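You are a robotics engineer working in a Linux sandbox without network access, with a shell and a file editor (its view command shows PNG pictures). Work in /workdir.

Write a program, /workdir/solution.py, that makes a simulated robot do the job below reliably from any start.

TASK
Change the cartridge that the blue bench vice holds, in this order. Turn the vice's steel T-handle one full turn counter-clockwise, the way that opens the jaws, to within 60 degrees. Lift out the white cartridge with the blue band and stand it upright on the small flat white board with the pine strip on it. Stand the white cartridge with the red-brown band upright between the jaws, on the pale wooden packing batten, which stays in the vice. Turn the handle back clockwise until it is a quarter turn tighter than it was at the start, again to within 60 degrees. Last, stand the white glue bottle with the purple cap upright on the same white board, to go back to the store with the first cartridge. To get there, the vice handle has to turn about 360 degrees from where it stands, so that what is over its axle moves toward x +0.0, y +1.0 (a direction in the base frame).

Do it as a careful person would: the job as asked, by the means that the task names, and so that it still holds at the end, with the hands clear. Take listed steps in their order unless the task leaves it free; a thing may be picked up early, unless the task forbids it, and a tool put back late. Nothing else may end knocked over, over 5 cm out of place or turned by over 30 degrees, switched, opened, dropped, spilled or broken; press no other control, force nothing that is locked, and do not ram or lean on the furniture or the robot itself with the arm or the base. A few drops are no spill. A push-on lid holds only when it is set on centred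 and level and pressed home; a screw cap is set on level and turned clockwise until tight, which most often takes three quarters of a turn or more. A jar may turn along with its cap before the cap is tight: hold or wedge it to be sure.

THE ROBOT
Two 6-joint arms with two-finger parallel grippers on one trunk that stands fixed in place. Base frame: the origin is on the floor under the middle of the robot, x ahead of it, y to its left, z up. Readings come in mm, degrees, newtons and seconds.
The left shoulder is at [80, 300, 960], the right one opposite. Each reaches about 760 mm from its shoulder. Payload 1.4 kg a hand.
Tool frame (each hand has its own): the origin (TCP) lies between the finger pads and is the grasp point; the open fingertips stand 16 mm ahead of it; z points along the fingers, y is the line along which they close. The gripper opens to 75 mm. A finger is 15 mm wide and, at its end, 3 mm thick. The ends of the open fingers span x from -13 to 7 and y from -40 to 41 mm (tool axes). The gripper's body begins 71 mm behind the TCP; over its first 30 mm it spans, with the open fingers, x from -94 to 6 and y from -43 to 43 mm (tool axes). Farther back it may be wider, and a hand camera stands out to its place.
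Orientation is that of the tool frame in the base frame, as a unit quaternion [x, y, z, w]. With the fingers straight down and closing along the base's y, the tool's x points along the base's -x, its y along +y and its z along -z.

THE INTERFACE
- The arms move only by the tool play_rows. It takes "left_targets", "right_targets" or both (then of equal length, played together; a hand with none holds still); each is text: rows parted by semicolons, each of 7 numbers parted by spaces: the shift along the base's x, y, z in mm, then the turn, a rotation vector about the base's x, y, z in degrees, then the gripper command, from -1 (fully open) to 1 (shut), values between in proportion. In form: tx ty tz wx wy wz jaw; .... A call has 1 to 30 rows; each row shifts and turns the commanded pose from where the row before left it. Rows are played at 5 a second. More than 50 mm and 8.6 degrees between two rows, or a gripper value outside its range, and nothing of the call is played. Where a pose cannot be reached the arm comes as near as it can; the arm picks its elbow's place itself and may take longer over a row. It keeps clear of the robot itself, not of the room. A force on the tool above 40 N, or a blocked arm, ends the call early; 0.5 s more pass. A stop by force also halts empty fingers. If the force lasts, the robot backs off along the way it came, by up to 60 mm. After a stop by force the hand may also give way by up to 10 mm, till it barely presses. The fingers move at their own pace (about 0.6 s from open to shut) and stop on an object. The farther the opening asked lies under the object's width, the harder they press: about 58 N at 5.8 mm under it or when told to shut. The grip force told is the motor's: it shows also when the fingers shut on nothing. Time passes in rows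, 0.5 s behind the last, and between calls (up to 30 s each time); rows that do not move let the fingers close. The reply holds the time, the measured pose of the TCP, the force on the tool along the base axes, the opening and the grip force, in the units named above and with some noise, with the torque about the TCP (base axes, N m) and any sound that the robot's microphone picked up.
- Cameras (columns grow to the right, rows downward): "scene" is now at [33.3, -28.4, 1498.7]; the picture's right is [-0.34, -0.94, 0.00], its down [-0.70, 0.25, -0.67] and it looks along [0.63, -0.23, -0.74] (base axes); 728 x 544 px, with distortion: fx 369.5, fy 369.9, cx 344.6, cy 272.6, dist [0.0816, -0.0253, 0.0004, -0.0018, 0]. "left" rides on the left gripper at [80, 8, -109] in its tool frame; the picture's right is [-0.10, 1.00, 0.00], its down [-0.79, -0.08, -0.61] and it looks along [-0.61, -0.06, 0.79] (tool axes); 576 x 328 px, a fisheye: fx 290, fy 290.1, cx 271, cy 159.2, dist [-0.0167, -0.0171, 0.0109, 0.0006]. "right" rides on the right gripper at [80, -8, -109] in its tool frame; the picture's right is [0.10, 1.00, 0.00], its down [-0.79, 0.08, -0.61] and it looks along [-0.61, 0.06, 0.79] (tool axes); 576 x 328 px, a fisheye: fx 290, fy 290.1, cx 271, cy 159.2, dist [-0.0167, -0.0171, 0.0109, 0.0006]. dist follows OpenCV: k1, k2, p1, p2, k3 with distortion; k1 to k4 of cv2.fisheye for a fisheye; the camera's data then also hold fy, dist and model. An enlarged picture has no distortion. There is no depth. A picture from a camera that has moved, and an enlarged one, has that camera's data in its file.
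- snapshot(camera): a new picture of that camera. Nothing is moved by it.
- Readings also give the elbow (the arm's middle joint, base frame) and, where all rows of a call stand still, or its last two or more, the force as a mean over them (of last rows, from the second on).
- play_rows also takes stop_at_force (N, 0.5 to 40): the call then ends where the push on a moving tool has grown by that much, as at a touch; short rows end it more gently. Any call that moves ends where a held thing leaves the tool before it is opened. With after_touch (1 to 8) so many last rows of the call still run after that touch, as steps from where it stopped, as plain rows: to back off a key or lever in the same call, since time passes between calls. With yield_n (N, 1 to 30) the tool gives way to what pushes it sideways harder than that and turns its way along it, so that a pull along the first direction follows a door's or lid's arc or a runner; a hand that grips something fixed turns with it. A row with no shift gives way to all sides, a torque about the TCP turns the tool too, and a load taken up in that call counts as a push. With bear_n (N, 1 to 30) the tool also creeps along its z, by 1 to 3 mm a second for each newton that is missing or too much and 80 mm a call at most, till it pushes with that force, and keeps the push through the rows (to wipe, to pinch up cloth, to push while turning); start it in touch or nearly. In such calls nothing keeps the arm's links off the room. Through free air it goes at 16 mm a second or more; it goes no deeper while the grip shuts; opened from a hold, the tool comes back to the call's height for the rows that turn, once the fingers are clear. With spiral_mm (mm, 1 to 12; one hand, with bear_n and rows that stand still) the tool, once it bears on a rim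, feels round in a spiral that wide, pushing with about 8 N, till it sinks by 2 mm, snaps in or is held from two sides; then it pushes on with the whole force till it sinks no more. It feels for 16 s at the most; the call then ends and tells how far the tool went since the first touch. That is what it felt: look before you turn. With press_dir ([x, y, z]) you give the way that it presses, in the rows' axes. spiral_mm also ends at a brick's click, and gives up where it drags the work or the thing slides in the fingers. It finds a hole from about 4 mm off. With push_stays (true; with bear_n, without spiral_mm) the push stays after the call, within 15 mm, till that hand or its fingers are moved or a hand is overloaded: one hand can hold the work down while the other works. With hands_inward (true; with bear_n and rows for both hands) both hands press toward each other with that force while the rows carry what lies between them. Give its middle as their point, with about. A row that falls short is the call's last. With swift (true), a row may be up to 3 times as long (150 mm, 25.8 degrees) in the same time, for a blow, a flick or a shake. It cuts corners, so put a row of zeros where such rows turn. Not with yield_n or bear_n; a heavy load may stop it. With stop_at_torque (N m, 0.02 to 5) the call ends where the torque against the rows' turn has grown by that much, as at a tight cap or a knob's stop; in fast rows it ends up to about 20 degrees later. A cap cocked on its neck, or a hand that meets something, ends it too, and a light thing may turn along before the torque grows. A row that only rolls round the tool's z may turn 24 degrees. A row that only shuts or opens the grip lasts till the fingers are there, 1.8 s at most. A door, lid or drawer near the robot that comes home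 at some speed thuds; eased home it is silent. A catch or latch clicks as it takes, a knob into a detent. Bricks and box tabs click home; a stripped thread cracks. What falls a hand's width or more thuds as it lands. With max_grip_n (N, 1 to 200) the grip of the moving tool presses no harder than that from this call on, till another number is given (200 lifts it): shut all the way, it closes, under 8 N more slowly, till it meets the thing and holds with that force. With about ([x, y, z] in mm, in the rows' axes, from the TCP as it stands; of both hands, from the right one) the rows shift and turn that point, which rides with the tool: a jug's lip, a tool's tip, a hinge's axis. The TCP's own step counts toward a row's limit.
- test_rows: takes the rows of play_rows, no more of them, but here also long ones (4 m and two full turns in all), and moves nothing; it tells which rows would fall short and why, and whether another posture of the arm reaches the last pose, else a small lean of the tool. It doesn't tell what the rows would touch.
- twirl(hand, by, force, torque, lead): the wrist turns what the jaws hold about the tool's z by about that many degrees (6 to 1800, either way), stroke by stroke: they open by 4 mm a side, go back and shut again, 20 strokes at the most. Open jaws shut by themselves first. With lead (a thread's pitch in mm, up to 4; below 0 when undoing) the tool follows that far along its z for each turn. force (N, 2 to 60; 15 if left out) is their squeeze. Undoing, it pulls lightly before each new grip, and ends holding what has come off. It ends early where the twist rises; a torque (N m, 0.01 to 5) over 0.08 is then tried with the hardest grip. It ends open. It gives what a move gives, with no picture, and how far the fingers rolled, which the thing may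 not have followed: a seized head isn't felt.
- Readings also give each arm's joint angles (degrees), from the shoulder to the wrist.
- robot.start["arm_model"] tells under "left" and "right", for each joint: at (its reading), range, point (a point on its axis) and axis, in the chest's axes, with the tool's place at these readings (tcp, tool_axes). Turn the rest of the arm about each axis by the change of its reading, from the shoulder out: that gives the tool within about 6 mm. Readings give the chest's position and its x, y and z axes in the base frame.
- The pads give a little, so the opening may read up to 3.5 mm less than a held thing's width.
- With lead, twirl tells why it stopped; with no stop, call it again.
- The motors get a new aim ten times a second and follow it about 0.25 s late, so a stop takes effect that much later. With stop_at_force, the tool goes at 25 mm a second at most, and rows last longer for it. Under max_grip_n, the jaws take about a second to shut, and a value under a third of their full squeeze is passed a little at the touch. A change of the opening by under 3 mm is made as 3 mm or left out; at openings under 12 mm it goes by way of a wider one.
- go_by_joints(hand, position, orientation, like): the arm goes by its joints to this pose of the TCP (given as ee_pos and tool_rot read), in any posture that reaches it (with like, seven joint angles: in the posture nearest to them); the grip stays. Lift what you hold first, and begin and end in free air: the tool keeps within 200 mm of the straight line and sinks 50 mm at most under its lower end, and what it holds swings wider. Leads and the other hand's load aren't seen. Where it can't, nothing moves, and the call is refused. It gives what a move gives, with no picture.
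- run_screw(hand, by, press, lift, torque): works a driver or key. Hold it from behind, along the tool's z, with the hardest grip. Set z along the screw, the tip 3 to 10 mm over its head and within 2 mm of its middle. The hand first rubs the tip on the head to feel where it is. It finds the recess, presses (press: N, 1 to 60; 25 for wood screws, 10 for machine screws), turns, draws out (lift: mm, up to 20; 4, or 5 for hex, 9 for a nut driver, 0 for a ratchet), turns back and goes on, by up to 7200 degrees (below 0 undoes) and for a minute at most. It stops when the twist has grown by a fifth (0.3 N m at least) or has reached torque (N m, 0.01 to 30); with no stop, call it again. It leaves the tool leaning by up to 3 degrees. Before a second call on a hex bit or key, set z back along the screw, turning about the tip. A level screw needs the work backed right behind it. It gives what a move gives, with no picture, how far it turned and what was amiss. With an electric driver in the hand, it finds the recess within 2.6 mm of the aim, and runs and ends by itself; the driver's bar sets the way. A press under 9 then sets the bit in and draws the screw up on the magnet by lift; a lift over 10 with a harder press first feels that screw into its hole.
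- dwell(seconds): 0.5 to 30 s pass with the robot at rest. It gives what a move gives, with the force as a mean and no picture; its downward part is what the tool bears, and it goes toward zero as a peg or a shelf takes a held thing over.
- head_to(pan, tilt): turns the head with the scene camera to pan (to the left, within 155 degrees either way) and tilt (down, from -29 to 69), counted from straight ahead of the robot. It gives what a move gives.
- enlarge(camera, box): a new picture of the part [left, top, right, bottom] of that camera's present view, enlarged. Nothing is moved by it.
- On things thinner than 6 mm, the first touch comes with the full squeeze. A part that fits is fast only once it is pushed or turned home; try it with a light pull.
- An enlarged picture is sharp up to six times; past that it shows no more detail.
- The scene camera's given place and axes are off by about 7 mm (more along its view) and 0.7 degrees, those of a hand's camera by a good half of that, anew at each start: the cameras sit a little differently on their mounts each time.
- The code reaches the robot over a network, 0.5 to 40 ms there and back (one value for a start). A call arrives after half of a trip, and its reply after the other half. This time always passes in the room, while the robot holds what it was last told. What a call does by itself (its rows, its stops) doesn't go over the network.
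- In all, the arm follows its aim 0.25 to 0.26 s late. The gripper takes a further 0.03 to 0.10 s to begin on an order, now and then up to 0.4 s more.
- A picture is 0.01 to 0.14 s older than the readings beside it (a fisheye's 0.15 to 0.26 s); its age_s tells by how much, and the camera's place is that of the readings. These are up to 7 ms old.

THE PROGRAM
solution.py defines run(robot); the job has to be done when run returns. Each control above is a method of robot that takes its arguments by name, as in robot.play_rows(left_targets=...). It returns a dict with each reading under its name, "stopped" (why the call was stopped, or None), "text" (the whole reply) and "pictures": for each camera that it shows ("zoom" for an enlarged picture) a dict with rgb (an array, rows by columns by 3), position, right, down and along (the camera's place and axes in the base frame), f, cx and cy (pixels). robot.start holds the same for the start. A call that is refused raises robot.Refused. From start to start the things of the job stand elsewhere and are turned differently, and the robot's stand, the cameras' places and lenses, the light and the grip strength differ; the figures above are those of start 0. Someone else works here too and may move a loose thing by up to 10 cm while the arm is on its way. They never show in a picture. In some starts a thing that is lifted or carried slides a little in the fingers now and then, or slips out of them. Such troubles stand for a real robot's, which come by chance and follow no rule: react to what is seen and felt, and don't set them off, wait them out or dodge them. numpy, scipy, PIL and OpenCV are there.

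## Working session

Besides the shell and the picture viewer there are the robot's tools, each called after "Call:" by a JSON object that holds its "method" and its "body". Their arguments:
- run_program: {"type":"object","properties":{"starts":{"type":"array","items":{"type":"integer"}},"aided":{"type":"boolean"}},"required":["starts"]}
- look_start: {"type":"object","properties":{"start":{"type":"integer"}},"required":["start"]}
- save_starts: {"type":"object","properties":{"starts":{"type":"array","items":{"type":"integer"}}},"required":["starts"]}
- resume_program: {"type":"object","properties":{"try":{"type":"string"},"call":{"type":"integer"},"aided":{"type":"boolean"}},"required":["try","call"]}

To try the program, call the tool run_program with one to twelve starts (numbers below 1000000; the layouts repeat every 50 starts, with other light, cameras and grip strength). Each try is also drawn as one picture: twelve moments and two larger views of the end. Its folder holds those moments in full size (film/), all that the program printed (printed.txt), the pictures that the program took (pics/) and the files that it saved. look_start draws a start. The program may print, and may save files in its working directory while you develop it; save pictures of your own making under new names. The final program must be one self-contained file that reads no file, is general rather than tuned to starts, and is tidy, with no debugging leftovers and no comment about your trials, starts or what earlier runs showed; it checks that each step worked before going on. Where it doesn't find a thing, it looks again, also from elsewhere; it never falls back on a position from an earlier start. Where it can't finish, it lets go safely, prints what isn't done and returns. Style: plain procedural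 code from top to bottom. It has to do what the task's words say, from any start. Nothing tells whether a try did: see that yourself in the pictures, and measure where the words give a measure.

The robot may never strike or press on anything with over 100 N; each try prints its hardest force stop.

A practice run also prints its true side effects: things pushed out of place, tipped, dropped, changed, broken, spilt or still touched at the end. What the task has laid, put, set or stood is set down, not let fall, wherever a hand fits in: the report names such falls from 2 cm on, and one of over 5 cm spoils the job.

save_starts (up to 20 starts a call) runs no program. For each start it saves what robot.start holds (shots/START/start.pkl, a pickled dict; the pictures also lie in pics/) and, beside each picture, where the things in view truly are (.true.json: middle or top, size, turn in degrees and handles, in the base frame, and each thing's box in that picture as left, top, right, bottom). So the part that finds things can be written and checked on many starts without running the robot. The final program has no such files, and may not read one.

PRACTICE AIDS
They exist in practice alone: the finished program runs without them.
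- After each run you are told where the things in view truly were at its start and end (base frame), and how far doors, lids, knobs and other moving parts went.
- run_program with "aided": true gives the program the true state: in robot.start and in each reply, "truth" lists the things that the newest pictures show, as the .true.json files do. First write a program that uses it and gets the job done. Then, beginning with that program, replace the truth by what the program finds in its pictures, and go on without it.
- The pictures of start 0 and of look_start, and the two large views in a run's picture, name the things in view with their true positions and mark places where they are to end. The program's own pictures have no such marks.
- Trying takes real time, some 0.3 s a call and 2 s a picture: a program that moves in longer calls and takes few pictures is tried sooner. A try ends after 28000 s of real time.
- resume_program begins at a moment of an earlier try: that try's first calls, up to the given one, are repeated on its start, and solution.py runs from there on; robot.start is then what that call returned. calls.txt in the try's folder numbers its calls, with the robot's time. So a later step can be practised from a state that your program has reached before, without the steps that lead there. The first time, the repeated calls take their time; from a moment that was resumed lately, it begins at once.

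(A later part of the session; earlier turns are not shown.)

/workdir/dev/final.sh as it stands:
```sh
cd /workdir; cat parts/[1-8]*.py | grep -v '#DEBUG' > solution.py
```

```bash
cd /workdir && sh dev/final.sh && wc solution.py && grep -n 'note(\|DEBUG\|pickle\|open(' solution.py; awk 'length>125{print FILENAME": "FNR": "length}' solution.py; python3 -m pyflakes solution.py 2>&1 | head; sed -n 1,420p solution.py
```

```text
 1650 11122 83564 solution.py
solution.py: 1389: 126
python3.13: No module named pyflakes
"""Changes the cartridge in the bench vice, and stands the old cartridge and the glue bottle on the white board.

The head camera finds the vice, the board and the loose things by fitting their outlines to its pictures.
Each hand's camera then tells how far that hand's readings are off, just before it grips.
After every step the arm is parked and the result is checked in a new picture.
"""
import cv2
import numpy as np
from scipy.spatial import ConvexHull
from scipy.sparse.csgraph import dijkstra
from scipy.spatial.transform import Rotation

UP = np.array([0.0, 0.0, 1.0])


class Trouble(Exception):
    """A step can't be finished."""


class Slipped(Exception):
    """What a hand was carrying has left its fingers, or is about to."""


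# ---------------------------------------------------------------- arm geometry
# Joint vectors are (base yaw, shoulder, elbow, wrist pitch, wrist yaw, roll) in degrees,
# with the same signs for both arms. Lengths are in mm.

SIDE = {"left": 1, "right": -1}
OTHER = {"left": "right", "right": "left"}
UPPER_ARM, WRIST_LINK = 264.0, 74.0
FOREARM = np.array([-60.0, 0.0, 245.0])
HAND = np.array([44.0, 0.0, 166.3])
JOINT_LOW = np.array([-145.0, -88.0, 22.0, -88.0, -88.0, -118.0])
JOINT_HIGH = np.array([145.0, 118.0, 175.0, 88.0, 88.0, 118.0])
JOINT_SPRING = np.radians([80.0, 80.0, 80.0, 10.0, 10.0, 10.0])  # N m a degree
FULL_OPENING = 75.0


def turn(axis, degrees):
    """Rotation matrix (or a stack of them) about axis 0, 1 or 2."""
    a = np.radians(degrees)
    i, j = (axis + 1) % 3, (axis + 2) % 3
    rot = np.zeros(np.shape(a) + (3, 3))
    rot[..., axis, axis] = 1
    rot[..., i, i] = rot[..., j, j] = np.cos(a)
    rot[..., j, i] = np.sin(a)
    rot[..., i, j] = -np.sin(a)
    return rot


def spin(vector):
    return Rotation.from_rotvec(vector, degrees=True).as_matrix()


def spin_between(a, b):
    """Rotation vector in degrees that takes orientation a to b."""
    return Rotation.from_matrix(b @ np.swapaxes(a, -1, -2)).as_rotvec(degrees=True)


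def unit(v):
    return v / np.maximum(np.linalg.norm(v, axis=-1, keepdims=True), 1e-9)


def wrap(degrees, period=360.0):
    return (degrees + period / 2) % period - period / 2


def heading(v):
    return np.degrees(np.arctan2(v[1], v[0]))


def aim(yaw, pitch):
    """Tool orientation that points along yaw, pitch below the level, and closes level."""
    return turn(2, yaw) @ turn(1, 90.0 + pitch)


def arm_base(hand):
    return np.array([60.0, 300.0 * SIDE[hand], 960.0])


def link_frames(hand, q):
    """(origin, rotation) of upper arm, forearm, wrist and tool, for one or many joint vectors."""
    q = np.asarray(q, float)
    base = turn(2, q[..., 0])
    shoulder = arm_base(hand) + 20.0 * base[..., 0]
    upper = base @ turn(1, q[..., 1])
    elbow = shoulder + UPPER_ARM * upper[..., 2]
    fore = upper @ turn(1, q[..., 2])
    wrist = elbow + fore @ FOREARM
    link = fore @ turn(1, q[..., 3])
    tool = link @ turn(0, -q[..., 4]) @ turn(2, q[..., 5])
    tcp = wrist + WRIST_LINK * link[..., 2] + tool @ HAND
    return [(shoulder, upper), (elbow, fore), (wrist, link), (tcp, tool)]


def solve_joints(hand, tcp, rot):
    """Joint vectors for one or many tool poses; nan where the pose is out of reach."""
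    d = tcp - rot @ HAND - arm_base(hand)
    yaw = np.degrees(np.arctan2(d[..., 1], d[..., 0]))
    m = turn(2, -yaw) @ rot
    side = np.degrees(np.arcsin(np.clip(m[..., 1, 2], -1, 1)))
    tip = np.degrees(np.arctan2(m[..., 0, 2], m[..., 2, 2]))
    rest = turn(0, side) @ turn(1, -tip) @ m
    roll = np.degrees(np.arctan2(rest[..., 1, 0], rest[..., 0, 0]))
    out = np.hypot(d[..., 0], d[..., 1]) - 20.0 - WRIST_LINK * np.sin(np.radians(tip))
    rise = d[..., 2] - WRIST_LINK * np.cos(np.radians(tip))
    fore = np.linalg.norm(FOREARM)
    c = (out ** 2 + rise ** 2 - UPPER_ARM ** 2 - fore ** 2) / (2 * UPPER_ARM * fore)
    bend = np.arccos(np.where(np.abs(c) < 1, c, np.nan))
    elbow = np.degrees(bend + np.arctan2(-FOREARM[0], FOREARM[2]))
    shoulder = np.degrees(np.arctan2(out, rise) - np.arctan2(fore * np.sin(bend), UPPER_ARM + fore * np.cos(bend)))
    return np.stack([yaw, shoulder, elbow, wrap(tip - shoulder - elbow), side, roll], -1)


def joint_room(q):
    """Degrees left to the nearest joint limit; negative when out of reach."""
    return np.nan_to_num(np.minimum(q - JOINT_LOW, JOINT_HIGH - q), nan=-90.0).min(-1)


def joint_lead(hand, q, point, force):
    """Degrees by which the soft joints must be sent ahead to exert a force (N) at a point of the tool."""
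    (shoulder, upper), (elbow, _), (wrist, link), (tcp, tool) = link_frames(hand, q)
    centre, across = tcp - tool @ HAND, upper[..., 1]
    axles = [(arm_base(hand), UP), (shoulder, across), (elbow, across), (wrist, across),
             (centre, -link[..., 0]), (centre, tool[..., 2])]
    torques = [np.sum(axis * np.cross(tcp + tool @ point - on_axle, force), -1) for on_axle, axis in axles]
    return np.stack(torques, -1) / 1000 / JOINT_SPRING


# ---------------------------------------------------------------- clearance and paths
# An obstacle is ("box", middle, rotation, half sizes) or ("rod", end, other end, radius).

# The arm as balls: (link, x, y, z, radius) in the frames of link_frames.
ARM_BALLS = [(0, 0, 0, 120, 45), (0, 0, 0, 190, 45), (0, 0, 0, 264, 55),
             (1, -45, 0, 40, 50), (1, -60, 0, 100, 38), (1, -60, 0, 150, 35), (1, -60, 0, 200, 35), (1, -60, 0, 245, 42),
             (2, -55, 0, 35, 35), (2, -62, 0, 74, 42), (2, 0, 0, 35, 36), (2, 0, 0, 74, 36),
             (3, -44, 0, -135, 32), (3, -44, 0, -105, 32), (3, -80, 0, -100, 24),
             (3, -74, 26, -84, 22), (3, -74, -26, -84, 22), (3, -44, 26, -84, 20), (3, -44, -26, -84, 20),
             (3, -12, 26, -82, 20), (3, -12, -26, -82, 20),
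             (3, 5, 0, -125, 12), (3, 30, 0, -123, 12), (3, 55, 0, -121, 12), (3, 86, 0, -117, 24)]
# One finger as balls: (x, distance outside its pad, z, radius).
FINGER_BALLS = [(-3, 2, 9, 8), (-6, 4, -8, 11), (-3, 8, -30, 12), (-27, 7, -28, 12),
                (0, 12, -52, 14), (-28, 12, -58, 15), (-55, 12, -58, 15), (-78, 12, -62, 15)]
STAND = np.array([[-70.0, -435.0, 0.0], [160.0, 435.0, 856.0]])
OWN_BODY = [("box", STAND.mean(0), np.eye(3), (STAND[1] - STAND[0]) / 2),
            ("rod", np.array([0.0, 0.0, 850.0]), np.array([0.0, 0.0, 1520.0]), 60.0)]


def arm_balls(hand, q, opening, load=()):
    """Centres (n, balls, 3), radii and link numbers; load holds (x, y, z, radius) in the tool frame."""
    fingers = [(3, x, side * (opening / 2 + y), z, r) for x, y, z, r in FINGER_BALLS for side in (1, -1)]
    table = np.array(ARM_BALLS + fingers + [(3, *ball) for ball in load], float)
    frames = link_frames(hand, np.atleast_2d(q))
    centres = [origin[:, None] + table[table[:, 0] == k, 1:4] @ np.swapaxes(rot, 1, 2)
               for k, (origin, rot) in enumerate(frames)]
    return np.concatenate(centres, 1), table[:, 4], table[:, 0]


def distance_to(obstacle, points):
    kind, a, b, size = obstacle
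    if kind == "box":
        over = np.abs((points - a) @ b) - size
        return np.linalg.norm(np.maximum(over, 0), axis=-1) + np.minimum(over.max(-1), 0)
    along = np.clip(np.sum((points - a) * (b - a), -1) / np.sum((b - a) ** 2, -1), 0, 1)
    return np.linalg.norm(points - a - along[..., None] * (b - a), axis=-1) - size


def clearance(hand, q, obstacles, opening, load=()):
    """Least distance between the arm and the obstacles or its own body, for each joint vector."""
    q = np.atleast_2d(q)
    centres, radii, links = arm_balls(hand, np.nan_to_num(q), opening, load)
    least = np.full(len(q), 200.0)
    for obstacle in list(obstacles) + OWN_BODY:
        least = np.minimum(least, (distance_to(obstacle, centres) - radii).min(1))
    tool, tool_radii = centres[:, links == 3], radii[links == 3]
    foot = ("rod", arm_base(hand) - 100 * UP, arm_base(hand) + 10 * UP, 52.0)
    least = np.minimum(least, (distance_to(foot, tool) - tool_radii).min(1))
    for k in range(3):
        least = np.minimum(least, (np.linalg.norm(tool - centres[:, k:k + 1], axis=-1) - tool_radii - radii[k]).min(1))
    return least


def blend(a, b, step):
    """Evenly spaced vectors from a to b, at most step apart in each part."""
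    return np.linspace(a, b, int(np.ceil(np.max(np.abs(b - a) / step))) + 2)


def find_route(start, goal, samples, step, room, margin):
    """Corners of a short route over sample states, on which room(states) stays above the margin.

    Near its two ends the route needs no more room than the ends themselves have."""
    end_room = room(np.array([start, goal])) - 2.0
    nodes = np.vstack([start, goal, samples[room(samples) > margin + 5]])
    lengths = np.linalg.norm((nodes[:, None] - nodes[None]) / step, axis=-1) + 8.0
    clear = set()
    for _ in range(1500):
        before = dijkstra(lengths, indices=1, return_predecessors=True)[1]
        if before[0] < 0:
            break
        route = [0]
        while route[-1] != 1:
            route.append(before[route[-1]])
        for a, b in zip(route, route[1:]):
            if (a, b) not in clear:
                states = blend(nodes[a], nodes[b], step)
                away = np.linalg.norm((states[:, None] - nodes[None, :2]) / step, axis=-1)
                need = np.minimum(margin, (end_room + 1.5 * np.maximum(away - 2, 0)).min(1))
                if np.any(room(states) < need):
                    lengths[a, b] = lengths[b, a] = 0
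                    break
                clear.add((a, b))
        else:
            return nodes[route]
    return None


def joint_route(hand, start, goal, obstacles, opening):
    """Legs of joint vectors that take the empty hand from start to goal, or None."""
    step = np.array([1.2, 1.2, 1.5, 2.5, 3.0, 4.0])
    rng = np.random.default_rng(1)
    for margin, spread in ((35.0, 1.0), (22.0, 1.5), (12.0, 2.0)):
        samples = start + rng.uniform(0, 1, (260, 1)).round(0) * (goal - start) * rng.uniform(0.4, 1, (260, 1))
        samples += rng.normal(size=(260, 6)) * rng.uniform(0.2, spread, (260, 1)) * [18, 22, 22, 22, 15, 15]
        samples = np.clip(samples, JOINT_LOW + 5, JOINT_HIGH - 5)
        corners = find_route(start, goal, samples, step, lambda q: clearance(hand, q, obstacles, opening), margin)
        if corners is not None:
            return [blend(a, b, step) for a, b in zip(corners, corners[1:])]
    return None


# ---------------------------------------------------------------- moving
# The job is a dict: the robot, its last readings, each hand's jaw command and what is known of the things.

BRISK, CALM, SLOW = (42.0, 7.5), (24.0, 4.5), (9.0, 2.0)  # mm and degrees a row


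def act(job, control, **arguments):
    reply = getattr(job["robot"], control)(**arguments)
    if "time_s" in reply:
        job["reading"] = reply
    return reply


def joints(job, hand):
    j, side = job["reading"][hand + "_joint angles"], SIDE[hand]
    return np.array([-side * j[0], j[1], j[3], j[4], side * (j[5] - 90), -side * j[6]])


def pose(job, hand):
    reading = job["reading"]
    return np.array(reading[hand + "_ee_pos"]), Rotation.from_quat(reading[hand + "_tool_rot"]).as_matrix()


def opening(job, hand):
    return job["reading"][hand + "_gripper_width"]


def holds(job, hand, name):
    least, greatest = LOOSE[name]["widths"]
    return least - 6 < opening(job, hand) < greatest + 4


def play(job, hand, rows):
    """Plays rows of shift and turn with the hand's jaw command; tells why it was stopped, or None."""
    jaw = 1 - 2 * job["jaw"][hand] / FULL_OPENING
    for first in range(0, len(rows), 30):
        text = "; ".join(" ".join(f"{x:.3f}" for x in (*row, jaw)) for row in rows[first:first + 30])
        stopped = act(job, "play_rows", **{hand + "_targets": text})["stopped"]
        if stopped:
            return stopped
    return None


def play_by_joints(job, hand, rows):
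    """Plays rows from the pose last sent, as short moves by the joints; tells why it was stopped, or None."""
    tcp, rot = job["sent"]
    for number, row in enumerate(rows):
        tcp, rot = tcp + row[:3], spin(row[3:]) @ rot
        if (len(rows) - number) % 2 == 0:
            continue
        if joint_room(solve_joints(hand, tcp, rot)) < 1:
            return "out of reach"
        try:
            stopped = act(job, "go_by_joints", hand=hand, position=tcp.tolist(), like=job["reading"][hand + "_joint angles"],
                          orientation=Rotation.from_matrix(rot).as_quat().tolist())["stopped"]
        except job["robot"].Refused:
            return "refused"
        job["sent"] = tcp, rot
        if stopped:
            return stopped
    return None


def set_jaws(job, hand, width):
    job["jaw"][hand] = width
    play(job, hand, np.zeros((3, 6)))
    return opening(job, hand)


def rows_along(tcps, rots, speed):
    """Rows that follow a finely sampled leg of tool poses, easing in and out."""
    steps = np.hstack([np.diff(tcps, axis=0), spin_between(rots[:-1], rots[1:])])
    cost = np.maximum(np.linalg.norm(steps[:, :3], axis=1) / speed[0], np.linalg.norm(steps[:, 3:], axis=1) / speed[1])
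    covered = np.concatenate([[0], np.cumsum(cost + 1e-9)])
    count = int(np.ceil(covered[-1] + 1.3))
    share = np.minimum(np.minimum(np.arange(1, count + 1), np.arange(count, 0, -1)) * 0.4 + 0.15, 1.0)
    at = np.interp(np.concatenate([[0], np.cumsum(share)]) / share.sum() * covered[-1], covered, np.arange(len(covered)))
    index = np.minimum(at.astype(int), len(steps) - 1)
    part = (at - index)[:, None] * steps[index]
    tcps, rots = tcps[index] + part[:, :3], spin(part[:, 3:]) @ rots[index]
    return np.hstack([np.diff(tcps, axis=0), spin_between(rots[:-1], rots[1:])])


def led_pose(hand, q, point, force):
    return link_frames(hand, q + joint_lead(hand, q, point, force))[3]


def follow(job, hand, legs, speed, force=None):
    """Plays legs of joint vectors, leading the joints by what the hand's force bends them.

    A new force takes over from the old one along the first leg. A carrying move ends with a nudge up and back,
    which takes up the joints' friction. Rows count an arm as blocked that merely sags far under a load, and take
    its lead away; such an arm goes on by its joints till it lets go. Tells why the move was stopped, or None."""
    if np.isnan(np.vstack(legs)).any():
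        return "out of reach"
    point, old = job["push"][hand]
    new = old if force is None else force
    job["push"][hand] = (point, new)
    rows = []
    for leg in legs:
        rows.append(rows_along(*led_pose(hand, leg, point, np.linspace(old, new, len(leg))), speed))
        old = new
    if job["load"] and force is None:
        rows.append(np.outer([10.0, -10.0], np.append(UP, np.zeros(3))))
    stopped = (play_by_joints if job["sent"] else play)(job, hand, np.vstack(rows + [np.zeros((1, 6))]))
    if job["load"] and opening(job, hand) < LOOSE[job["load"]]["least"]:
        raise Slipped
    if job["load"] and stopped and (job["sent"] or "blocked" in stopped):
        job["sent"] = led_pose(hand, joints(job, hand), point, new)
    return stopped


def straight(hand, start, goal):
    """Joint vectors on the straight way between two tool poses."""
    swing = spin_between(start[1], goal[1])
    count = int(max(np.linalg.norm(goal[0] - start[0]) / 8, np.linalg.norm(swing) / 2)) + 3
    share = np.linspace(0, 1, count)[:, None]
    return solve_joints(hand, start[0] + share * (goal[0] - start[0]), spin(share * swing) @ start[1])


def move_to(job, hand, tcp, rot, speed=CALM, force=None):
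    return follow(job, hand, [straight(hand, pose(job, hand), (tcp, rot))], speed, force)


def settle_at(job, hand, tcp, rot, within=2.0):
    """Takes out what the soft joints fall short by, but doesn't keep pushing down or sideways against something."""
    added = np.zeros(3)
    for _ in range(4):
        now, now_rot = pose(job, hand)
        there = np.linalg.norm(tcp - now) < within and np.linalg.norm(spin_between(now_rot, rot)) < 1.2
        if there or np.linalg.norm(np.minimum(added, [np.inf, np.inf, 0])) > 30:
            break
        added += 0.8 * (tcp - now)
        move_to(job, hand, now + 0.8 * (tcp - now), spin(0.7 * spin_between(now_rot, rot)) @ now_rot)


def travel(job, hand, goal, obstacles):
    """Takes the empty hand round the obstacles to a joint vector."""
    for _ in range(3):
        width = max(opening(job, hand), job["jaw"][hand])
        legs = joint_route(hand, joints(job, hand), goal, obstacles, width) if joint_room(goal) > -5 else None
        if legs is None:
            raise Trouble(f"no clear way for the {hand} arm")
        follow(job, hand, legs, BRISK)
        if np.abs(joints(job, hand) - goal).max() < 8:
            return
    raise Trouble(f"the {hand} arm doesn't get where it should")


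def rise_clear(job, hand):
    """Lifts a hand above all things on the bench, staying over the spot that it covers now."""
    middle = np.array([-44.0, 0.0, -85.0])
    tcp, rot = pose(job, hand)
    centre, yaw, pitch, leg = tcp + rot @ middle, heading(-rot[:, 0]), 0.0, [joints(job, hand)]
    for height in np.arange(centre[2] + 6, 1235, 6):
        while pitch < 90:
            tipped = spin(-pitch * turn(2, yaw)[:, 1]) @ rot
            q = solve_joints(hand, np.array([*centre[:2], height]) - tipped @ middle, tipped)
            if joint_room(q) > 4:
                leg.append(q)
                break
            pitch += 0.5
    job["jaw"][hand] = 0.0
    follow(job, hand, [np.array(leg)], CALM)


# ---------------------------------------------------------------- the things of the job
# The vice's frame lies on the floor under the middle of the slot: x along the screw toward the bench, y along the jaws.
# The board's frame lies on the floor under its middle: x across the strip, away from the vice, y along the strip.

BENCH_TOP, BOARD_TOP, BATTEN_TOP = 860.0, 877.0, 823.0
HUB = np.array([-186.0, 0.0, 777.0])
KNOB_RADIUS, SCREW_LEAD = 82.0, 4.0
# For each loose thing: its height and radius, how high it is gripped, its least and greatest width there, where that
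# lies in the tool frame, the least opening at which it still hangs firmly after a slide, how high it is lifted off the
# bench and brought over the board, the pitches at which the hand can take it, its weight (N) and how high that acts.
CARTRIDGE = dict(height=235.0, radius=24.0, grip=172.0, widths=(45.0, 48.0), pinch=np.array([-6.0, 0.0, -12.0]),
                 least=39.0, lift=35.0, hover=45.0, pitches=(0.0, 8.0, 16.0, 24.0, 32.0, 40.0), weight=4.0, middle=110.0)
BOTTLE = dict(height=175.0, radius=33.0, grip=82.0, widths=(41.0, 68.0), pinch=np.array([-6.0, 0.0, 5.0]),
              least=19.0, lift=50.0, hover=68.0, pitches=(16.0, 22.0, 27.0, 32.0), weight=3.3, middle=60.0)
LOOSE = {"blue": CARTRIDGE, "red": CARTRIDGE, "bottle": BOTTLE}
TITLE = {"blue": "blue-band cartridge", "red": "red-band cartridge", "bottle": "glue bottle"}
HEAD = np.array([30.0, 0.0, 1495.0])
# All round the robot's stand, up to the top of the tallest thing: an arm keeps out of it unless it knows what is there.
WORK_SPACE = [("box", np.array([x, y, 560.0]), np.eye(3), np.array([1000.0, 1000.0, 560.0]))
              for x, y in ((1250.0, 0.0), (0.0, 1490.0), (0.0, -1490.0))]


def block(frame, low, high):
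    low, high = np.array(low, float), np.array(high, float)
```

```bash
cd /workdir && sed -n 420,860p solution.py
```

```text
    low, high = np.array(low, float), np.array(high, float)
    return ("box", frame[0] + frame[1] @ ((low + high) / 2), frame[1], (high - low) / 2)


def lies_within(frame, point, half_sizes):
    return bool(np.all(np.abs((point - frame[0]) @ frame[1])[:2] < half_sizes))


def level_under(job, point):
    if lies_within(job["vice"], point, (30, 130)):
        return BATTEN_TOP
    return BOARD_TOP if lies_within(job["board"], point, (100, 150)) else BENCH_TOP


def knob_at(frame, angle):
    """A knob of the T-handle; the angle counts from the top, the way that opens the jaws."""
    return frame[0] + (HUB + turn(0, -np.asarray(angle, float)) @ (KNOB_RADIUS * UP)) @ frame[1].T


def thing_rods(name, foot):
    radius, height = LOOSE[name]["radius"], LOOSE[name]["height"]
    if name == "bottle":
        return [("rod", foot + 15 * UP, foot + 95 * UP, radius), ("rod", foot, foot + (height - 8) * UP, 13.0)]
    return [("rod", foot + 12 * UP, foot + (height - 26) * UP, radius)]


def obstacles(job, hand, without=(), offset=np.zeros(3)):
    """All that a hand has to keep off; the offset is how far things seem shifted by its readings."""
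    vice, board = [(origin + offset, rot) for origin, rot in (job["vice"], job["board"])]
    found = [block((offset, np.eye(3)), *STAND),
             block(vice, (38, -380, 0), (2000, 700, BENCH_TOP)),
             block(vice, (-118, -90, 750), (-54, 90, 806)),
             block(vice, (-58, -90, 760), (38, 90, BENCH_TOP)),
             block(vice, (-27, -130, 760), (38, 130, BATTEN_TOP)),
             block(board, (-100, -150, 0), (100, 150, BOARD_TOP)),
             block(board, (-22, -110, 0), (22, 110, BOARD_TOP + 18)),
             block(board, (-100, -360, 0), (300, -150, 970)),
             block(board, (120, -500, 0), (1500, 500, 1060))]
    if "handle" not in without:
        found.append(("rod", knob_at(vice, job["handle"]), knob_at(vice, job["handle"] + 180), 14.0))
        found.append(("rod", vice[0] + vice[1] @ HUB, vice[0] + HUB[2] * UP, 14.0))
    for name, foot in job["foot"].items():
        if name not in without:
            found += thing_rods(name, foot + offset)
    centres = arm_balls(OTHER[hand], job["parked"][OTHER[hand]], FULL_OPENING)[0]
    return found + [("rod", centres[0, a], centres[0, b], 55.0) for a, b in ((0, 2), (3, 7), (7, 12))]


def work_spots(job):
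    """Points that the head camera should see: the vice and the bench by it or, till that is found, a wide fan."""
    if "vice" in job:
        (origin, rot), places = job["vice"], [(x, y, 0) for x in (60, 150, 240) for y in range(0, 501, 50)]
        feet = origin + np.array(places + [(0, y, 0) for y in (-60, 0, 60)]) @ rot.T
        handle = knob_at(job["vice"], np.arange(0, 360, 45))
    else:
        feet = np.array([turn(2, pan) @ job["middle"] * [reach, reach, 0]
                         for pan in range(-30, 31, 5) for reach in (1, 1.3)])
        handle = np.zeros((0, 3))
    return np.vstack([feet + BENCH_TOP * UP, feet + 1040 * UP, handle])


def parking_pose(hand, spots, aside):
    """The joint vector in which an arm waits high up and hides fewest spots from the head.

    Aside, it is one that rather shows those which that pose still hides."""
    poses = np.array([[SIDE[hand] * yaw, *bends, 0, 0] for yaw in (108, 138, 78, 48, 18)
                      for bends in ((10, 52, 58), (30, 35, 42), (41, 28, 15))], float)
    poses = poses[clearance(hand, poses, WORK_SPACE, FULL_OPENING) > 10]
    hidden = np.array([clearance(hand, poses, [("rod", HEAD, spot, 0.0)], FULL_OPENING) < 0 for spot in spots])
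    weights = 1 + 30 * aside * hidden[:, hidden.sum(0).argmin()]
    return poses[np.argmin(weights @ hidden)]


def clear_view(job, aside=False):
    """Takes both arms out of the head camera's way, high over whatever is on the bench."""
    for hand in SIDE:
        job["parked"][hand] = parking_pose(hand, work_spots(job), aside)
        if np.abs(joints(job, hand) - job["parked"][hand]).max() > 8:
            travel(job, hand, job["parked"][hand], WORK_SPACE)


def park(job, hand):
    travel(job, hand, job["parked"][hand], obstacles(job, hand, offset=job["offset"][hand]))
    job["offset"][hand] = np.zeros(3)


# ---------------------------------------------------------------- choosing grips
# A hold is the foot of a thing in the tool frame and the orientation of the tool that, at yaw 0, keeps the thing upright.

BACK_OFF = 85.0
# A spot is a side of the board's strip (0 for the vice's slot) and a distance along it.
BOARD_SPOTS = [(-1, along) for along in (-105, -55, 0, 25, 55, 105, 120)] + [(1, along) for along in (-105, 0, 105)]
SLOT_SPOTS, RELAY_SPOTS = [(0, 12), (0, -12)], [(0, 62), (0, -62)]
GOALS = {"blue": BOARD_SPOTS, "red": SLOT_SPOTS, "bottle": BOARD_SPOTS}


def planned_hold(name, pitch):
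    rot = aim(0.0, pitch)
    return LOOSE[name]["pinch"] - LOOSE[name]["grip"] * rot.T @ UP, rot


def holding_pose(hold, foot, yaw):
    """Tool pose that has a held thing stand upright at a place; foot and yaw may be stacks."""
    rot = turn(2, yaw) @ hold[1]
    return foot - rot @ hold[0], rot


def way_out(yaw, slope):
    """The step by which the open fingers leave a thing."""
    return -BACK_OFF * aim(yaw, slope)[..., 2]


def best_stance(hand, hold, feet, blockers, wanted_yaw, askew_cost):
    """(merit, yaw, slope of the way out) for a hand that comes to a thing at feet[0] and moves it through the other feet.

    It costs merit to point across the wanted yaw, or to carry with the arm almost stretched."""
    direct, pitch = heading(feet[0] - arm_base(hand)), round(np.degrees(np.arcsin(-hold[1][2, 2])))
    yaws = direct + np.arange(-75.0, 76.0, 7.5)
    held = np.array([solve_joints(hand, *holding_pose(hold, foot, yaws)) for foot in feet])
    best, in_reach = (-np.inf, direct, pitch), joint_room(held).min(0) > 0
    if not in_reach.any():
        return best
    yaws, held = yaws[in_reach], held[:, in_reach]
    room = clearance(hand, held.reshape(-1, 6), blockers, 60.0).reshape(len(feet), -1).min(0)
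    merit = np.minimum(room, 4 * joint_room(held).min(0))
    cost = askew_cost * np.minimum(np.abs(wrap(yaws - wanted_yaw, 180)) / 45, 1) ** 2 + 0.06 * np.abs(yaws - direct)
    cost += np.interp(held[..., 2].min(0), (20, 48, 55, 62), (80, 32, 6, 0))
    tcp, rot = holding_pose(hold, feet[0], yaws)
    for slope in {0, pitch, pitch + 25}:
        out = np.array([solve_joints(hand, tcp + share * way_out(yaws, slope), rot) for share in (0, 0.33, 0.67, 1)])
        room = clearance(hand, out.reshape(-1, 6), blockers, FULL_OPENING).reshape(4, -1).min(0)
        total = np.minimum(np.minimum(merit, room), 4 * joint_room(out).min(0))
        total = np.where(total > 4, np.minimum(total, 35 + 0.1 * total) - cost - 0.08 * abs(slope - pitch), -np.inf)
        best = max(best, (total.max(), yaws[total.argmax()], slope))
    return best


def goal_feet(job, name, spot):
    """The way of a thing's foot from where it is to stand out into the free air.

    The slot is left by its nearer end, the board on a slant toward the robot, which spares the arm some reach."""
    side, along = spot
    if side == 0:
        frame, slide, end = job["vice"], BATTEN_TOP + 17, np.sign(along)
        way = [(-1, along, BATTEN_TOP), (-2, along, slide), (-2, 80 * end, slide), (-2, 108 * end, slide),
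               (-4, 128 * end, slide), (-4, 128 * end, BENCH_TOP + 40)]
    else:
        frame, across, hover = job["board"], side * (64 if name == "bottle" else 62), LOOSE[name]["hover"]
        way = [(across, along, BOARD_TOP), (across - 0.31 * hover * (side < 0), along, BOARD_TOP + hover)]
    return frame[0] + np.array(way) @ frame[1].T


def lift_feet(name, foot):
    return np.array([foot, [*foot[:2], max(foot[2] + 30, BENCH_TOP + LOOSE[name]["lift"])]])


def put_stance(job, hand, name, hold, feet, offset=np.zeros(3)):
    """The best stance in which to set a thing down, its merit capped by the room between it and the other things."""
    others = [rod for other, foot in job["foot"].items() if other != name for rod in thing_rods(other, foot)]
    free = min([distance_to(rod, feet + 50 * UP).min() - LOOSE[name]["radius"] for rod in others] + [99])
    if free < 10:
        return -np.inf, 0.0, 0.0
    merit, yaw, slope = best_stance(hand, hold, feet + offset, obstacles(job, hand, (name,), offset),
                                    heading(job["board"][1][:, 1]), 5.0 * (name == "bottle"))
    return min(merit, 0.8 * free), yaw, slope


def grip_options(job, name):
    """Ways to move a thing on from where it stands, the best first.

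    The blue cartridge may first go toward an end of the slot, where the other hand reaches it."""
    options, relay = [], name == "blue" and lies_within(job["vice"], job["foot"][name], (30, 35))
    for hand in SIDE:
        blockers = obstacles(job, hand, (name,))
        for pitch in LOOSE[name]["pitches"]:
            hold = planned_hold(name, pitch)
            take = best_stance(hand, hold, lift_feet(name, job["foot"][name]), blockers,
                               job["bottle yaw"], 18.0 * (name == "bottle"))
            for spot in GOALS[name] + RELAY_SPOTS * relay if np.isfinite(take[0]) else ():
                put = put_stance(job, hand, name, hold, goal_feet(job, name, spot))[0]
                merit = min(take[0], put, 150 - abs(spot[1])) + 0.1 * (take[0] + put) - 0.1 * abs(pitch - 20)
                merit -= 12 * (spot[0] > 0) + 24 * (spot in RELAY_SPOTS)
                if np.isfinite(merit):
                    options.append(dict(merit=merit, hand=hand, pitch=pitch, yaw=take[1], slope=take[2], spot=spot))
    return sorted(options, key=lambda option: -option["merit"])


def later_merit(job, blue_foot):
    """How well the red cartridge and then the bottle can be moved with the blue cartridge standing at a place."""
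    later, total = {**job, "foot": {**job["foot"], "blue": blue_foot}}, 0.0
    for name in ("red", "bottle"):
        total += best_option(later, name)[0] if name in job["foot"] else 0.0
        later["foot"]["red"] = goal_feet(job, "red", SLOT_SPOTS[0])[0]
    return total


def best_option(job, name, failed=()):
    """(merit, option) of the best way to move a thing on, if possible unlike those that failed; there may be no option.

    A spot for the blue cartridge costs what it takes from the later steps."""
    options, best, tried = grip_options(job, name), (-np.inf, None), set()
    unhindered = later_merit(job, -1000 * UP) if name == "blue" else 0.0
    for option in [option for option in options if (option["hand"], option["pitch"]) not in failed] or options:
        merit, spot, foot = option["merit"], option["spot"], goal_feet(job, name, option["spot"])[0]
        if spot in tried or merit <= best[0]:
            continue
        tried.add(spot)
        if spot in RELAY_SPOTS:
            merit = min(merit, best_option({**job, "foot": {**job["foot"], name: foot}}, name)[0] - 5)
        elif name == "blue":
            merit -= unhindered - later_merit(job, foot)
        best = max(best, (merit, option), key=lambda pair: pair[0])
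    return max(best[0], -60.0), best[1]


def carry_route(hand, name, hold, start, goal, blockers):
    """Legs of joint vectors that carry an upright thing; start and goal are (x, y, z of its foot, yaw)."""
    size = LOOSE[name]
    load = [(*(hold[0] + z * hold[1].T @ UP), size["radius"] + 2)
            for z in np.arange(size["radius"] - 3, size["height"] - 15, 30.0)]

    def to_joints(states):
        return solve_joints(hand, *holding_pose(hold, states[:, :3], states[:, 3]))

    def room(states):
        q = to_joints(states)
        return np.minimum(clearance(hand, q, blockers, size["widths"][1], load), 8 * joint_room(q))

    step = np.array([10.0, 10.0, 7.0, 3.0])
    rng = np.random.default_rng(2)
    goal = np.append(goal[:3], start[3] + wrap(goal[3] - start[3]))
    for margin, spread in ((28.0, 1.0), (18.0, 1.6), (10.0, 2.4)):
        samples = start + rng.uniform(-0.1, 1.1, (400, 1)) * (goal - start)
        samples += rng.normal(size=(400, 4)) * rng.uniform(0.2, spread, (400, 1)) * [90, 90, 0, 20]
        samples[:, 2] = BENCH_TOP + size["hover"] + rng.exponential(30 * spread ** 2, 400)
        corners = find_route(start, goal, samples, step, room, margin)
        if corners is not None:
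            return [to_joints(blend(a, b, step)) for a, b in zip(corners, corners[1:])]
    return None


# ---------------------------------------------------------------- fitting outlines to pictures
# A model is a list of convex solids, each (corners, colour). Its outline is moved till it lies on edges of the
# picture that have the expected change of colour. A solid whose colour is None only hides what lies behind it.

WHITE, STEEL, BLACK, PINE, GREY = (200, 200, 200), (130, 128, 125), (30, 30, 32), (190, 150, 95), (130, 125, 118)
VICE_BLUE, BAND_BLUE, BAND_RED, PURPLE = (60, 74, 100), (30, 105, 165), (160, 62, 32), (95, 50, 140)


def project(picture, points):
    (x, y, z), k = np.moveaxis((points - picture["position"]) @ picture["axes"], -1, 0), picture["dist"]
    if picture.get("model") == "fisheye":
        off_axis = np.sqrt(x * x + y * y + 1e-9)
        angle = np.arctan2(off_axis, z)
        t2 = angle * angle
        scale = angle * (1 + t2 * (k[0] + t2 * (k[1] + t2 * (k[2] + t2 * k[3])))) / off_axis
        a, b = x * scale, y * scale
    else:
        a, b = x / np.maximum(z, 1), y / np.maximum(z, 1)
        r2 = np.minimum(a * a + b * b, 2.5)
        scale = 1 + r2 * (k[0] + r2 * (k[1] + r2 * k[4])) + 2 * k[2] * b + 2 * k[3] * a
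        a, b = a * scale + k[3] * r2, b * scale + k[2] * r2
    return np.stack([picture["f"] * a + picture["cx"], picture.get("fy", picture["f"]) * b + picture["cy"]], -1)


def on_level(picture, pixel, height):
    """The point at a height that a picture shows at a pixel."""
    lens = np.array([[picture["f"], 0, picture["cx"]], [0, picture.get("fy", picture["f"]), picture["cy"]], [0, 0, 1.0]])
    undistort = cv2.fisheye.undistortPoints if picture.get("model") == "fisheye" else cv2.undistortPoints
    ray = picture["axes"] @ np.append(undistort(np.array([[pixel]], float), lens, picture["dist"]), 1)
    return picture["position"] + ray * (height - picture["position"][2]) / min(ray[2], -0.01)


def tones(rgb):
    """Brightness, blue against red and green against both, on scales that a colour cast only shifts."""
    r, g, b = np.moveaxis(np.log(np.asarray(rgb, np.float32) + 14), -1, 0)
    return np.stack([0.2 * (r + g + b), b - r, 1.5 * g - 0.75 * (r + b)], -1)


def slab(low, high, bevel=0.0):
    signs = np.indices((2, 2, 2)).reshape(3, -1).T * 2 - 1
    middle, half = np.add(high, low) / 2, np.subtract(high, low) / 2
    return np.vstack([middle + signs * (half - cut) for cut in (bevel * (1 - np.eye(3)) if bevel else [0.0])])


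def lathe(*profile):
    """Corners of a round solid about the z axis from pairs of height and radius."""
    around = turn(2, np.arange(0.0, 360.0, 22.5))[:, :, 0]
    return np.vstack([radius * around + height * UP for height, radius in profile])


def oval(roundness, *profile):
    """Corners of a solid with an oval section, 1 being an ellipse, from triples of height, half length and half width."""
    ring = lathe((0, 1))
    return np.vstack([np.sign(ring) * np.abs(ring) ** roundness * [a, b, 0] + z * UP for z, a, b in profile])


def hiding(model):
    return [(corners, None) for corners, _ in model]


def placed(model, origin, rot=np.eye(3)):
    return [(origin + corners @ rot.T, colour) for corners, colour in model]


def first_hit(eye, points, solids):
    """Number of the solid that the ray from the eye through each point meets first, or -1."""
    rays, depths = unit(points - eye), np.full((len(solids) + 1, len(points)), 1e5)
    for number, (corners, _) in enumerate(solids):
        look = unit(corners.mean(0) - eye)
        near = rays @ look > (unit(corners - eye) @ look).min()
        if near.any():
            planes = ConvexHull(corners).equations
            slope = planes[:, :3] @ rays[near].T + 1e-9
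            depth = -(planes[:, :3] @ eye + planes[:, 3])[:, None] / slope
            enters, leaves = np.where(slope < 0, depth, 0).max(0), np.where(slope > 0, depth, np.inf).min(0)
            depths[number + 1, near] = np.where(enters < leaves, enters, 1e5)
    return depths.argmin(0) - 1


def outline(picture, model, scenery, count):
    """Points on the model's visible outline, as weights of its corners, with their normals in the picture and
    the change of tones to be expected there (zero where any change will do)."""
    eye, corners = picture["position"], np.vstack([solid[0] for solid in model])
    pieces, first = [], 0
    for number, (own, colour) in enumerate(model):
        look = unit(own.mean(0) - eye)
        across = unit(np.cross(look, [0.3, 0.5, 0.8]))
        flat = (own - eye) @ np.array([across, np.cross(look, across)]).T / np.maximum((own - eye) @ look, 5)[:, None]
        rim = first + cv2.convexHull(np.float32(1000 * flat), returnPoints=False).ravel()
        pieces += [(a, b, number) for a, b in zip(rim, np.roll(rim, -1)) if colour]
        first += len(own)
    a, b, owner = np.array(pieces).T
    ends = np.cumsum(np.linalg.norm(np.cross(unit(corners[a] - eye), unit(corners[b] - eye)), axis=1))
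    at = np.interp((np.arange(4 * count) + 0.5) / (4 * count) * ends[-1], np.append(0, ends), np.arange(len(ends) + 1))
    a, b, owner, share = a[at.astype(int)], b[at.astype(int)], owner[at.astype(int)], (at % 1)[:, None]
    points = (1 - share) * corners[a] + share * corners[b]
    outward = unit(np.cross(corners[b] - corners[a], points - eye))
    pixels, solids = project(picture, points), model + scenery
    inside, outside = first_hit(eye, points - 0.7 * outward, solids), first_hit(eye, points + 1.5 * outward, solids)
    colours = [colour for _, colour in solids] + [GREY]
    known, shades = np.array([colour is not None for colour in colours]), tones([colour or GREY for colour in colours])
    expected = shades[inside] - shades[outside]
    seen = (inside == owner) & known[outside] & (expected.any(1) | (outside >= len(model)))
    seen &= np.all((pixels > 3) & (pixels < np.array(picture["rgb"].shape[1::-1]) - 4), 1)
    keep = np.flatnonzero(seen)[np.linspace(0, seen.sum() - 1, min(seen.sum(), count)).astype(int)]
    index = np.arange(len(corners))
    weights = (1 - share[keep]) * (index == a[keep, None]) + share[keep] * (index == b[keep, None])
    normals = unit(project(picture, points + outward) - pixels)
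    expected = unit(expected) * (np.linalg.norm(expected, axis=1, keepdims=True) > 0.2)
    return weights, normals[keep], expected[keep]


def edge_match(image, blur, pixels, normals, expected):
    """How well the image of tones fits the outline at pixels (point, place, 2), from about -1 to 1."""
    nx, ny = np.float32(normals.T[..., None])
    signed = strength = texture = 0
    for tone, wanted in zip(cv2.split(cv2.GaussianBlur(image, (0, 0), blur)), np.float32(expected.T[..., None])):
        gx, gy = (cv2.remap(cv2.Sobel(tone, cv2.CV_32F, *order, scale=blur / 8), np.float32(pixels), None, cv2.INTER_LINEAR)
                  for order in ((1, 0), (0, 1)))
        across = gx * nx + gy * ny
        signed, strength, texture = signed - across * wanted, strength + across ** 2, texture + (gy * nx - gx * ny) ** 2
    unsigned = np.sqrt(strength) * np.float32(np.where(expected.any(1), 0.25, 1))[:, None]
    match = np.maximum(signed, unsigned) - 0.7 * np.sqrt(texture)
    return match / (np.abs(match) + 0.035)


def fit(picture, build, start, spread, scenery=(), blurs=(5.0, 2.5, 1.2)):
    """The parameters near start for which the model build(parameters) matches best, and how well (0 to 1).

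    The scenery is solids that stay where they are."""
    rng, image = np.random.default_rng(3), tones(picture["rgb"])
    start, spread = np.array(start, float), np.array(spread, float)
    herd, best, quality = rng.normal(size=(4000, len(start))), np.zeros(len(start)), 0.0
    for blur in blurs:
        weights, normals, expected = outline(picture, build(start + best * spread), list(scenery), int(300 / blur ** 0.5))
        if len(weights) < 20:
            return start, 0.0
        pixels = np.array([project(picture, weights @ np.vstack([solid[0] for solid in build(start + step * spread)]))
                           for step in best + np.vstack([0 * best, 0.05 * np.eye(len(best))])])
        cell, centre = 0.5 * blur, best
        motion = np.float32((pixels[1:] - pixels[0]) / 0.05 / cell).reshape(len(best), -1)
        reach = int(np.clip(np.percentile(np.abs((herd[:300] - centre) @ motion), 98) + 4, 8, 30))
        window = cell * (np.indices((2 * reach + 1,) * 2).reshape(2, -1).T - reach)
        table = edge_match(image, blur, pixels[0][:, None] + window, normals, expected)
        for _ in range(7):
            cells = np.clip(np.float32(herd - centre) @ motion + reach + 0.5, 0, 2 * reach).astype(np.int32)
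            places = cells[:, ::2] * (2 * reach + 1) + cells[:, 1::2]
            match = table.take(places + len(window) * np.arange(len(table))).mean(1)
            order = np.argsort(0.003 * np.sum(herd ** 2, 1) - match)
            elite, quality = herd[order[:60]], match[order[0]]
            best, (one, two, three) = elite[0], elite[rng.integers(len(elite), size=(3, 1200))]
            herd = np.vstack([elite, one + rng.uniform(0.1, 0.8, (len(one), 1)) * (two - three)
                              + rng.normal(size=one.shape) * 0.2 * (elite.std(0) + 0.03 * blur)])
    return start + best * spread, float(quality)


# ---------------------------------------------------------------- what the things look like

def vice_model(angle):
    """The vice in its own frame, with the handle at an angle; the last four solids are the handle's bar and knobs."""
    along_screw, along_bar = turn(1, 90.0).T, turn(0, -angle).T
    bar, knob = lathe((13, 5.5), (77.5, 5.5)), lathe((77.5, 5.5), (80.5, 10.5), (85, 10.5), (90.5, 5))
    handle = [(lathe((-12.5, 15), (12.5, 15)) @ along_screw, STEEL), (lathe((12.5, 7), (132.5, 7)) @ along_screw, BLACK)]
    handle += [((corners * [1, 1, side]) @ along_bar, STEEL) for side in (1, -1) for corners in (bar, knob)]
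    jaw = [(slab((-53.5, -89.5, 760), (-32.5, 89.5, 860), 3), VICE_BLUE), (slab((-32.5, -90, 793), (-23, 90, 860)), PINE)]
    jaw += [(lathe((-104, 7.5), (-53.5, 7.5)) @ along_screw + [0, 65.5 * side, 785.5], STEEL) for side in (1, -1)]
    fixed = [(slab((24.5, -89.5, 790), (38.5, 89.5, 860)), VICE_BLUE), (slab((-22, -130, 793), (23, 130, BATTEN_TOP)), PINE),
             (slab((-115.5, -84.5, 755.5), (-97.5, 84.5, 805.5), 3), VICE_BLUE)]
    return fixed + placed(jaw + placed(handle, HUB), np.array([-SCREW_LEAD * angle / 360, 0, 0]))


def board_model():
    return [(slab((-100, -150, BENCH_TOP), (100, 150, BOARD_TOP)), WHITE),
            (slab((-22, -110, BOARD_TOP), (22, 110, BOARD_TOP + 18)), PINE)]


def thing_model(name):
    """A loose thing with its foot at the origin; the bottle's long side lies along x."""
    if name == "bottle":
        body = oval(0.6, (0, 30.5, 19), (4.5, 32.5, 20.5), (95, 32.5, 20.5), (108, 25, 16.5))
        return [(np.vstack([body, lathe((131, 12))]), WHITE), (lathe((131.5, 14.5), (147, 14.5)), PURPLE),
                (lathe((147, 7.5), (175, 3)), PURPLE)]
    band = BAND_BLUE if name == "blue" else BAND_RED
    return [(lathe((0, 24.3), (146.5, 24.3)), WHITE), (lathe((146.5, 24.3), (204.2, 24.3)), band),
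            (lathe((204.2, 24.3), (215, 24.3), (221.2, 8)), WHITE), (lathe((221.2, 7.8), (235, 7.8)), WHITE)]


def labelled_bottle():
    """The bottle with its rounded foot and the dark label on one side, for views that show little but its lower half."""
    body = oval(0.8, (0, 31, 19), (4.5, 33, 20.5), (95, 33, 20.5), (108, 25, 16.5))
    label = oval(0.8, (11, 33.5, 21), (87, 33.5, 21))
    return [(np.vstack([body, lathe((131, 12))]), WHITE), *thing_model("bottle")[1:], (label[label[:, 1] > 1], BLACK)]


def finger_model(width):
    """The fingers in the tool frame."""
    tip, middle = slab((-8, 0.3, 16), (5, 2.2, 16)), slab((-28, 0.3, -15), (6, 8.6, -15))
    root = slab((-63, 0.3, -52), (6.5, 24.5, -52))
    return [((np.vstack(sections) + [0, width / 2, 0]) * [1, side, 1], BLACK)
            for side in (1, -1) for sections in ((tip, middle), (middle, root))]
```

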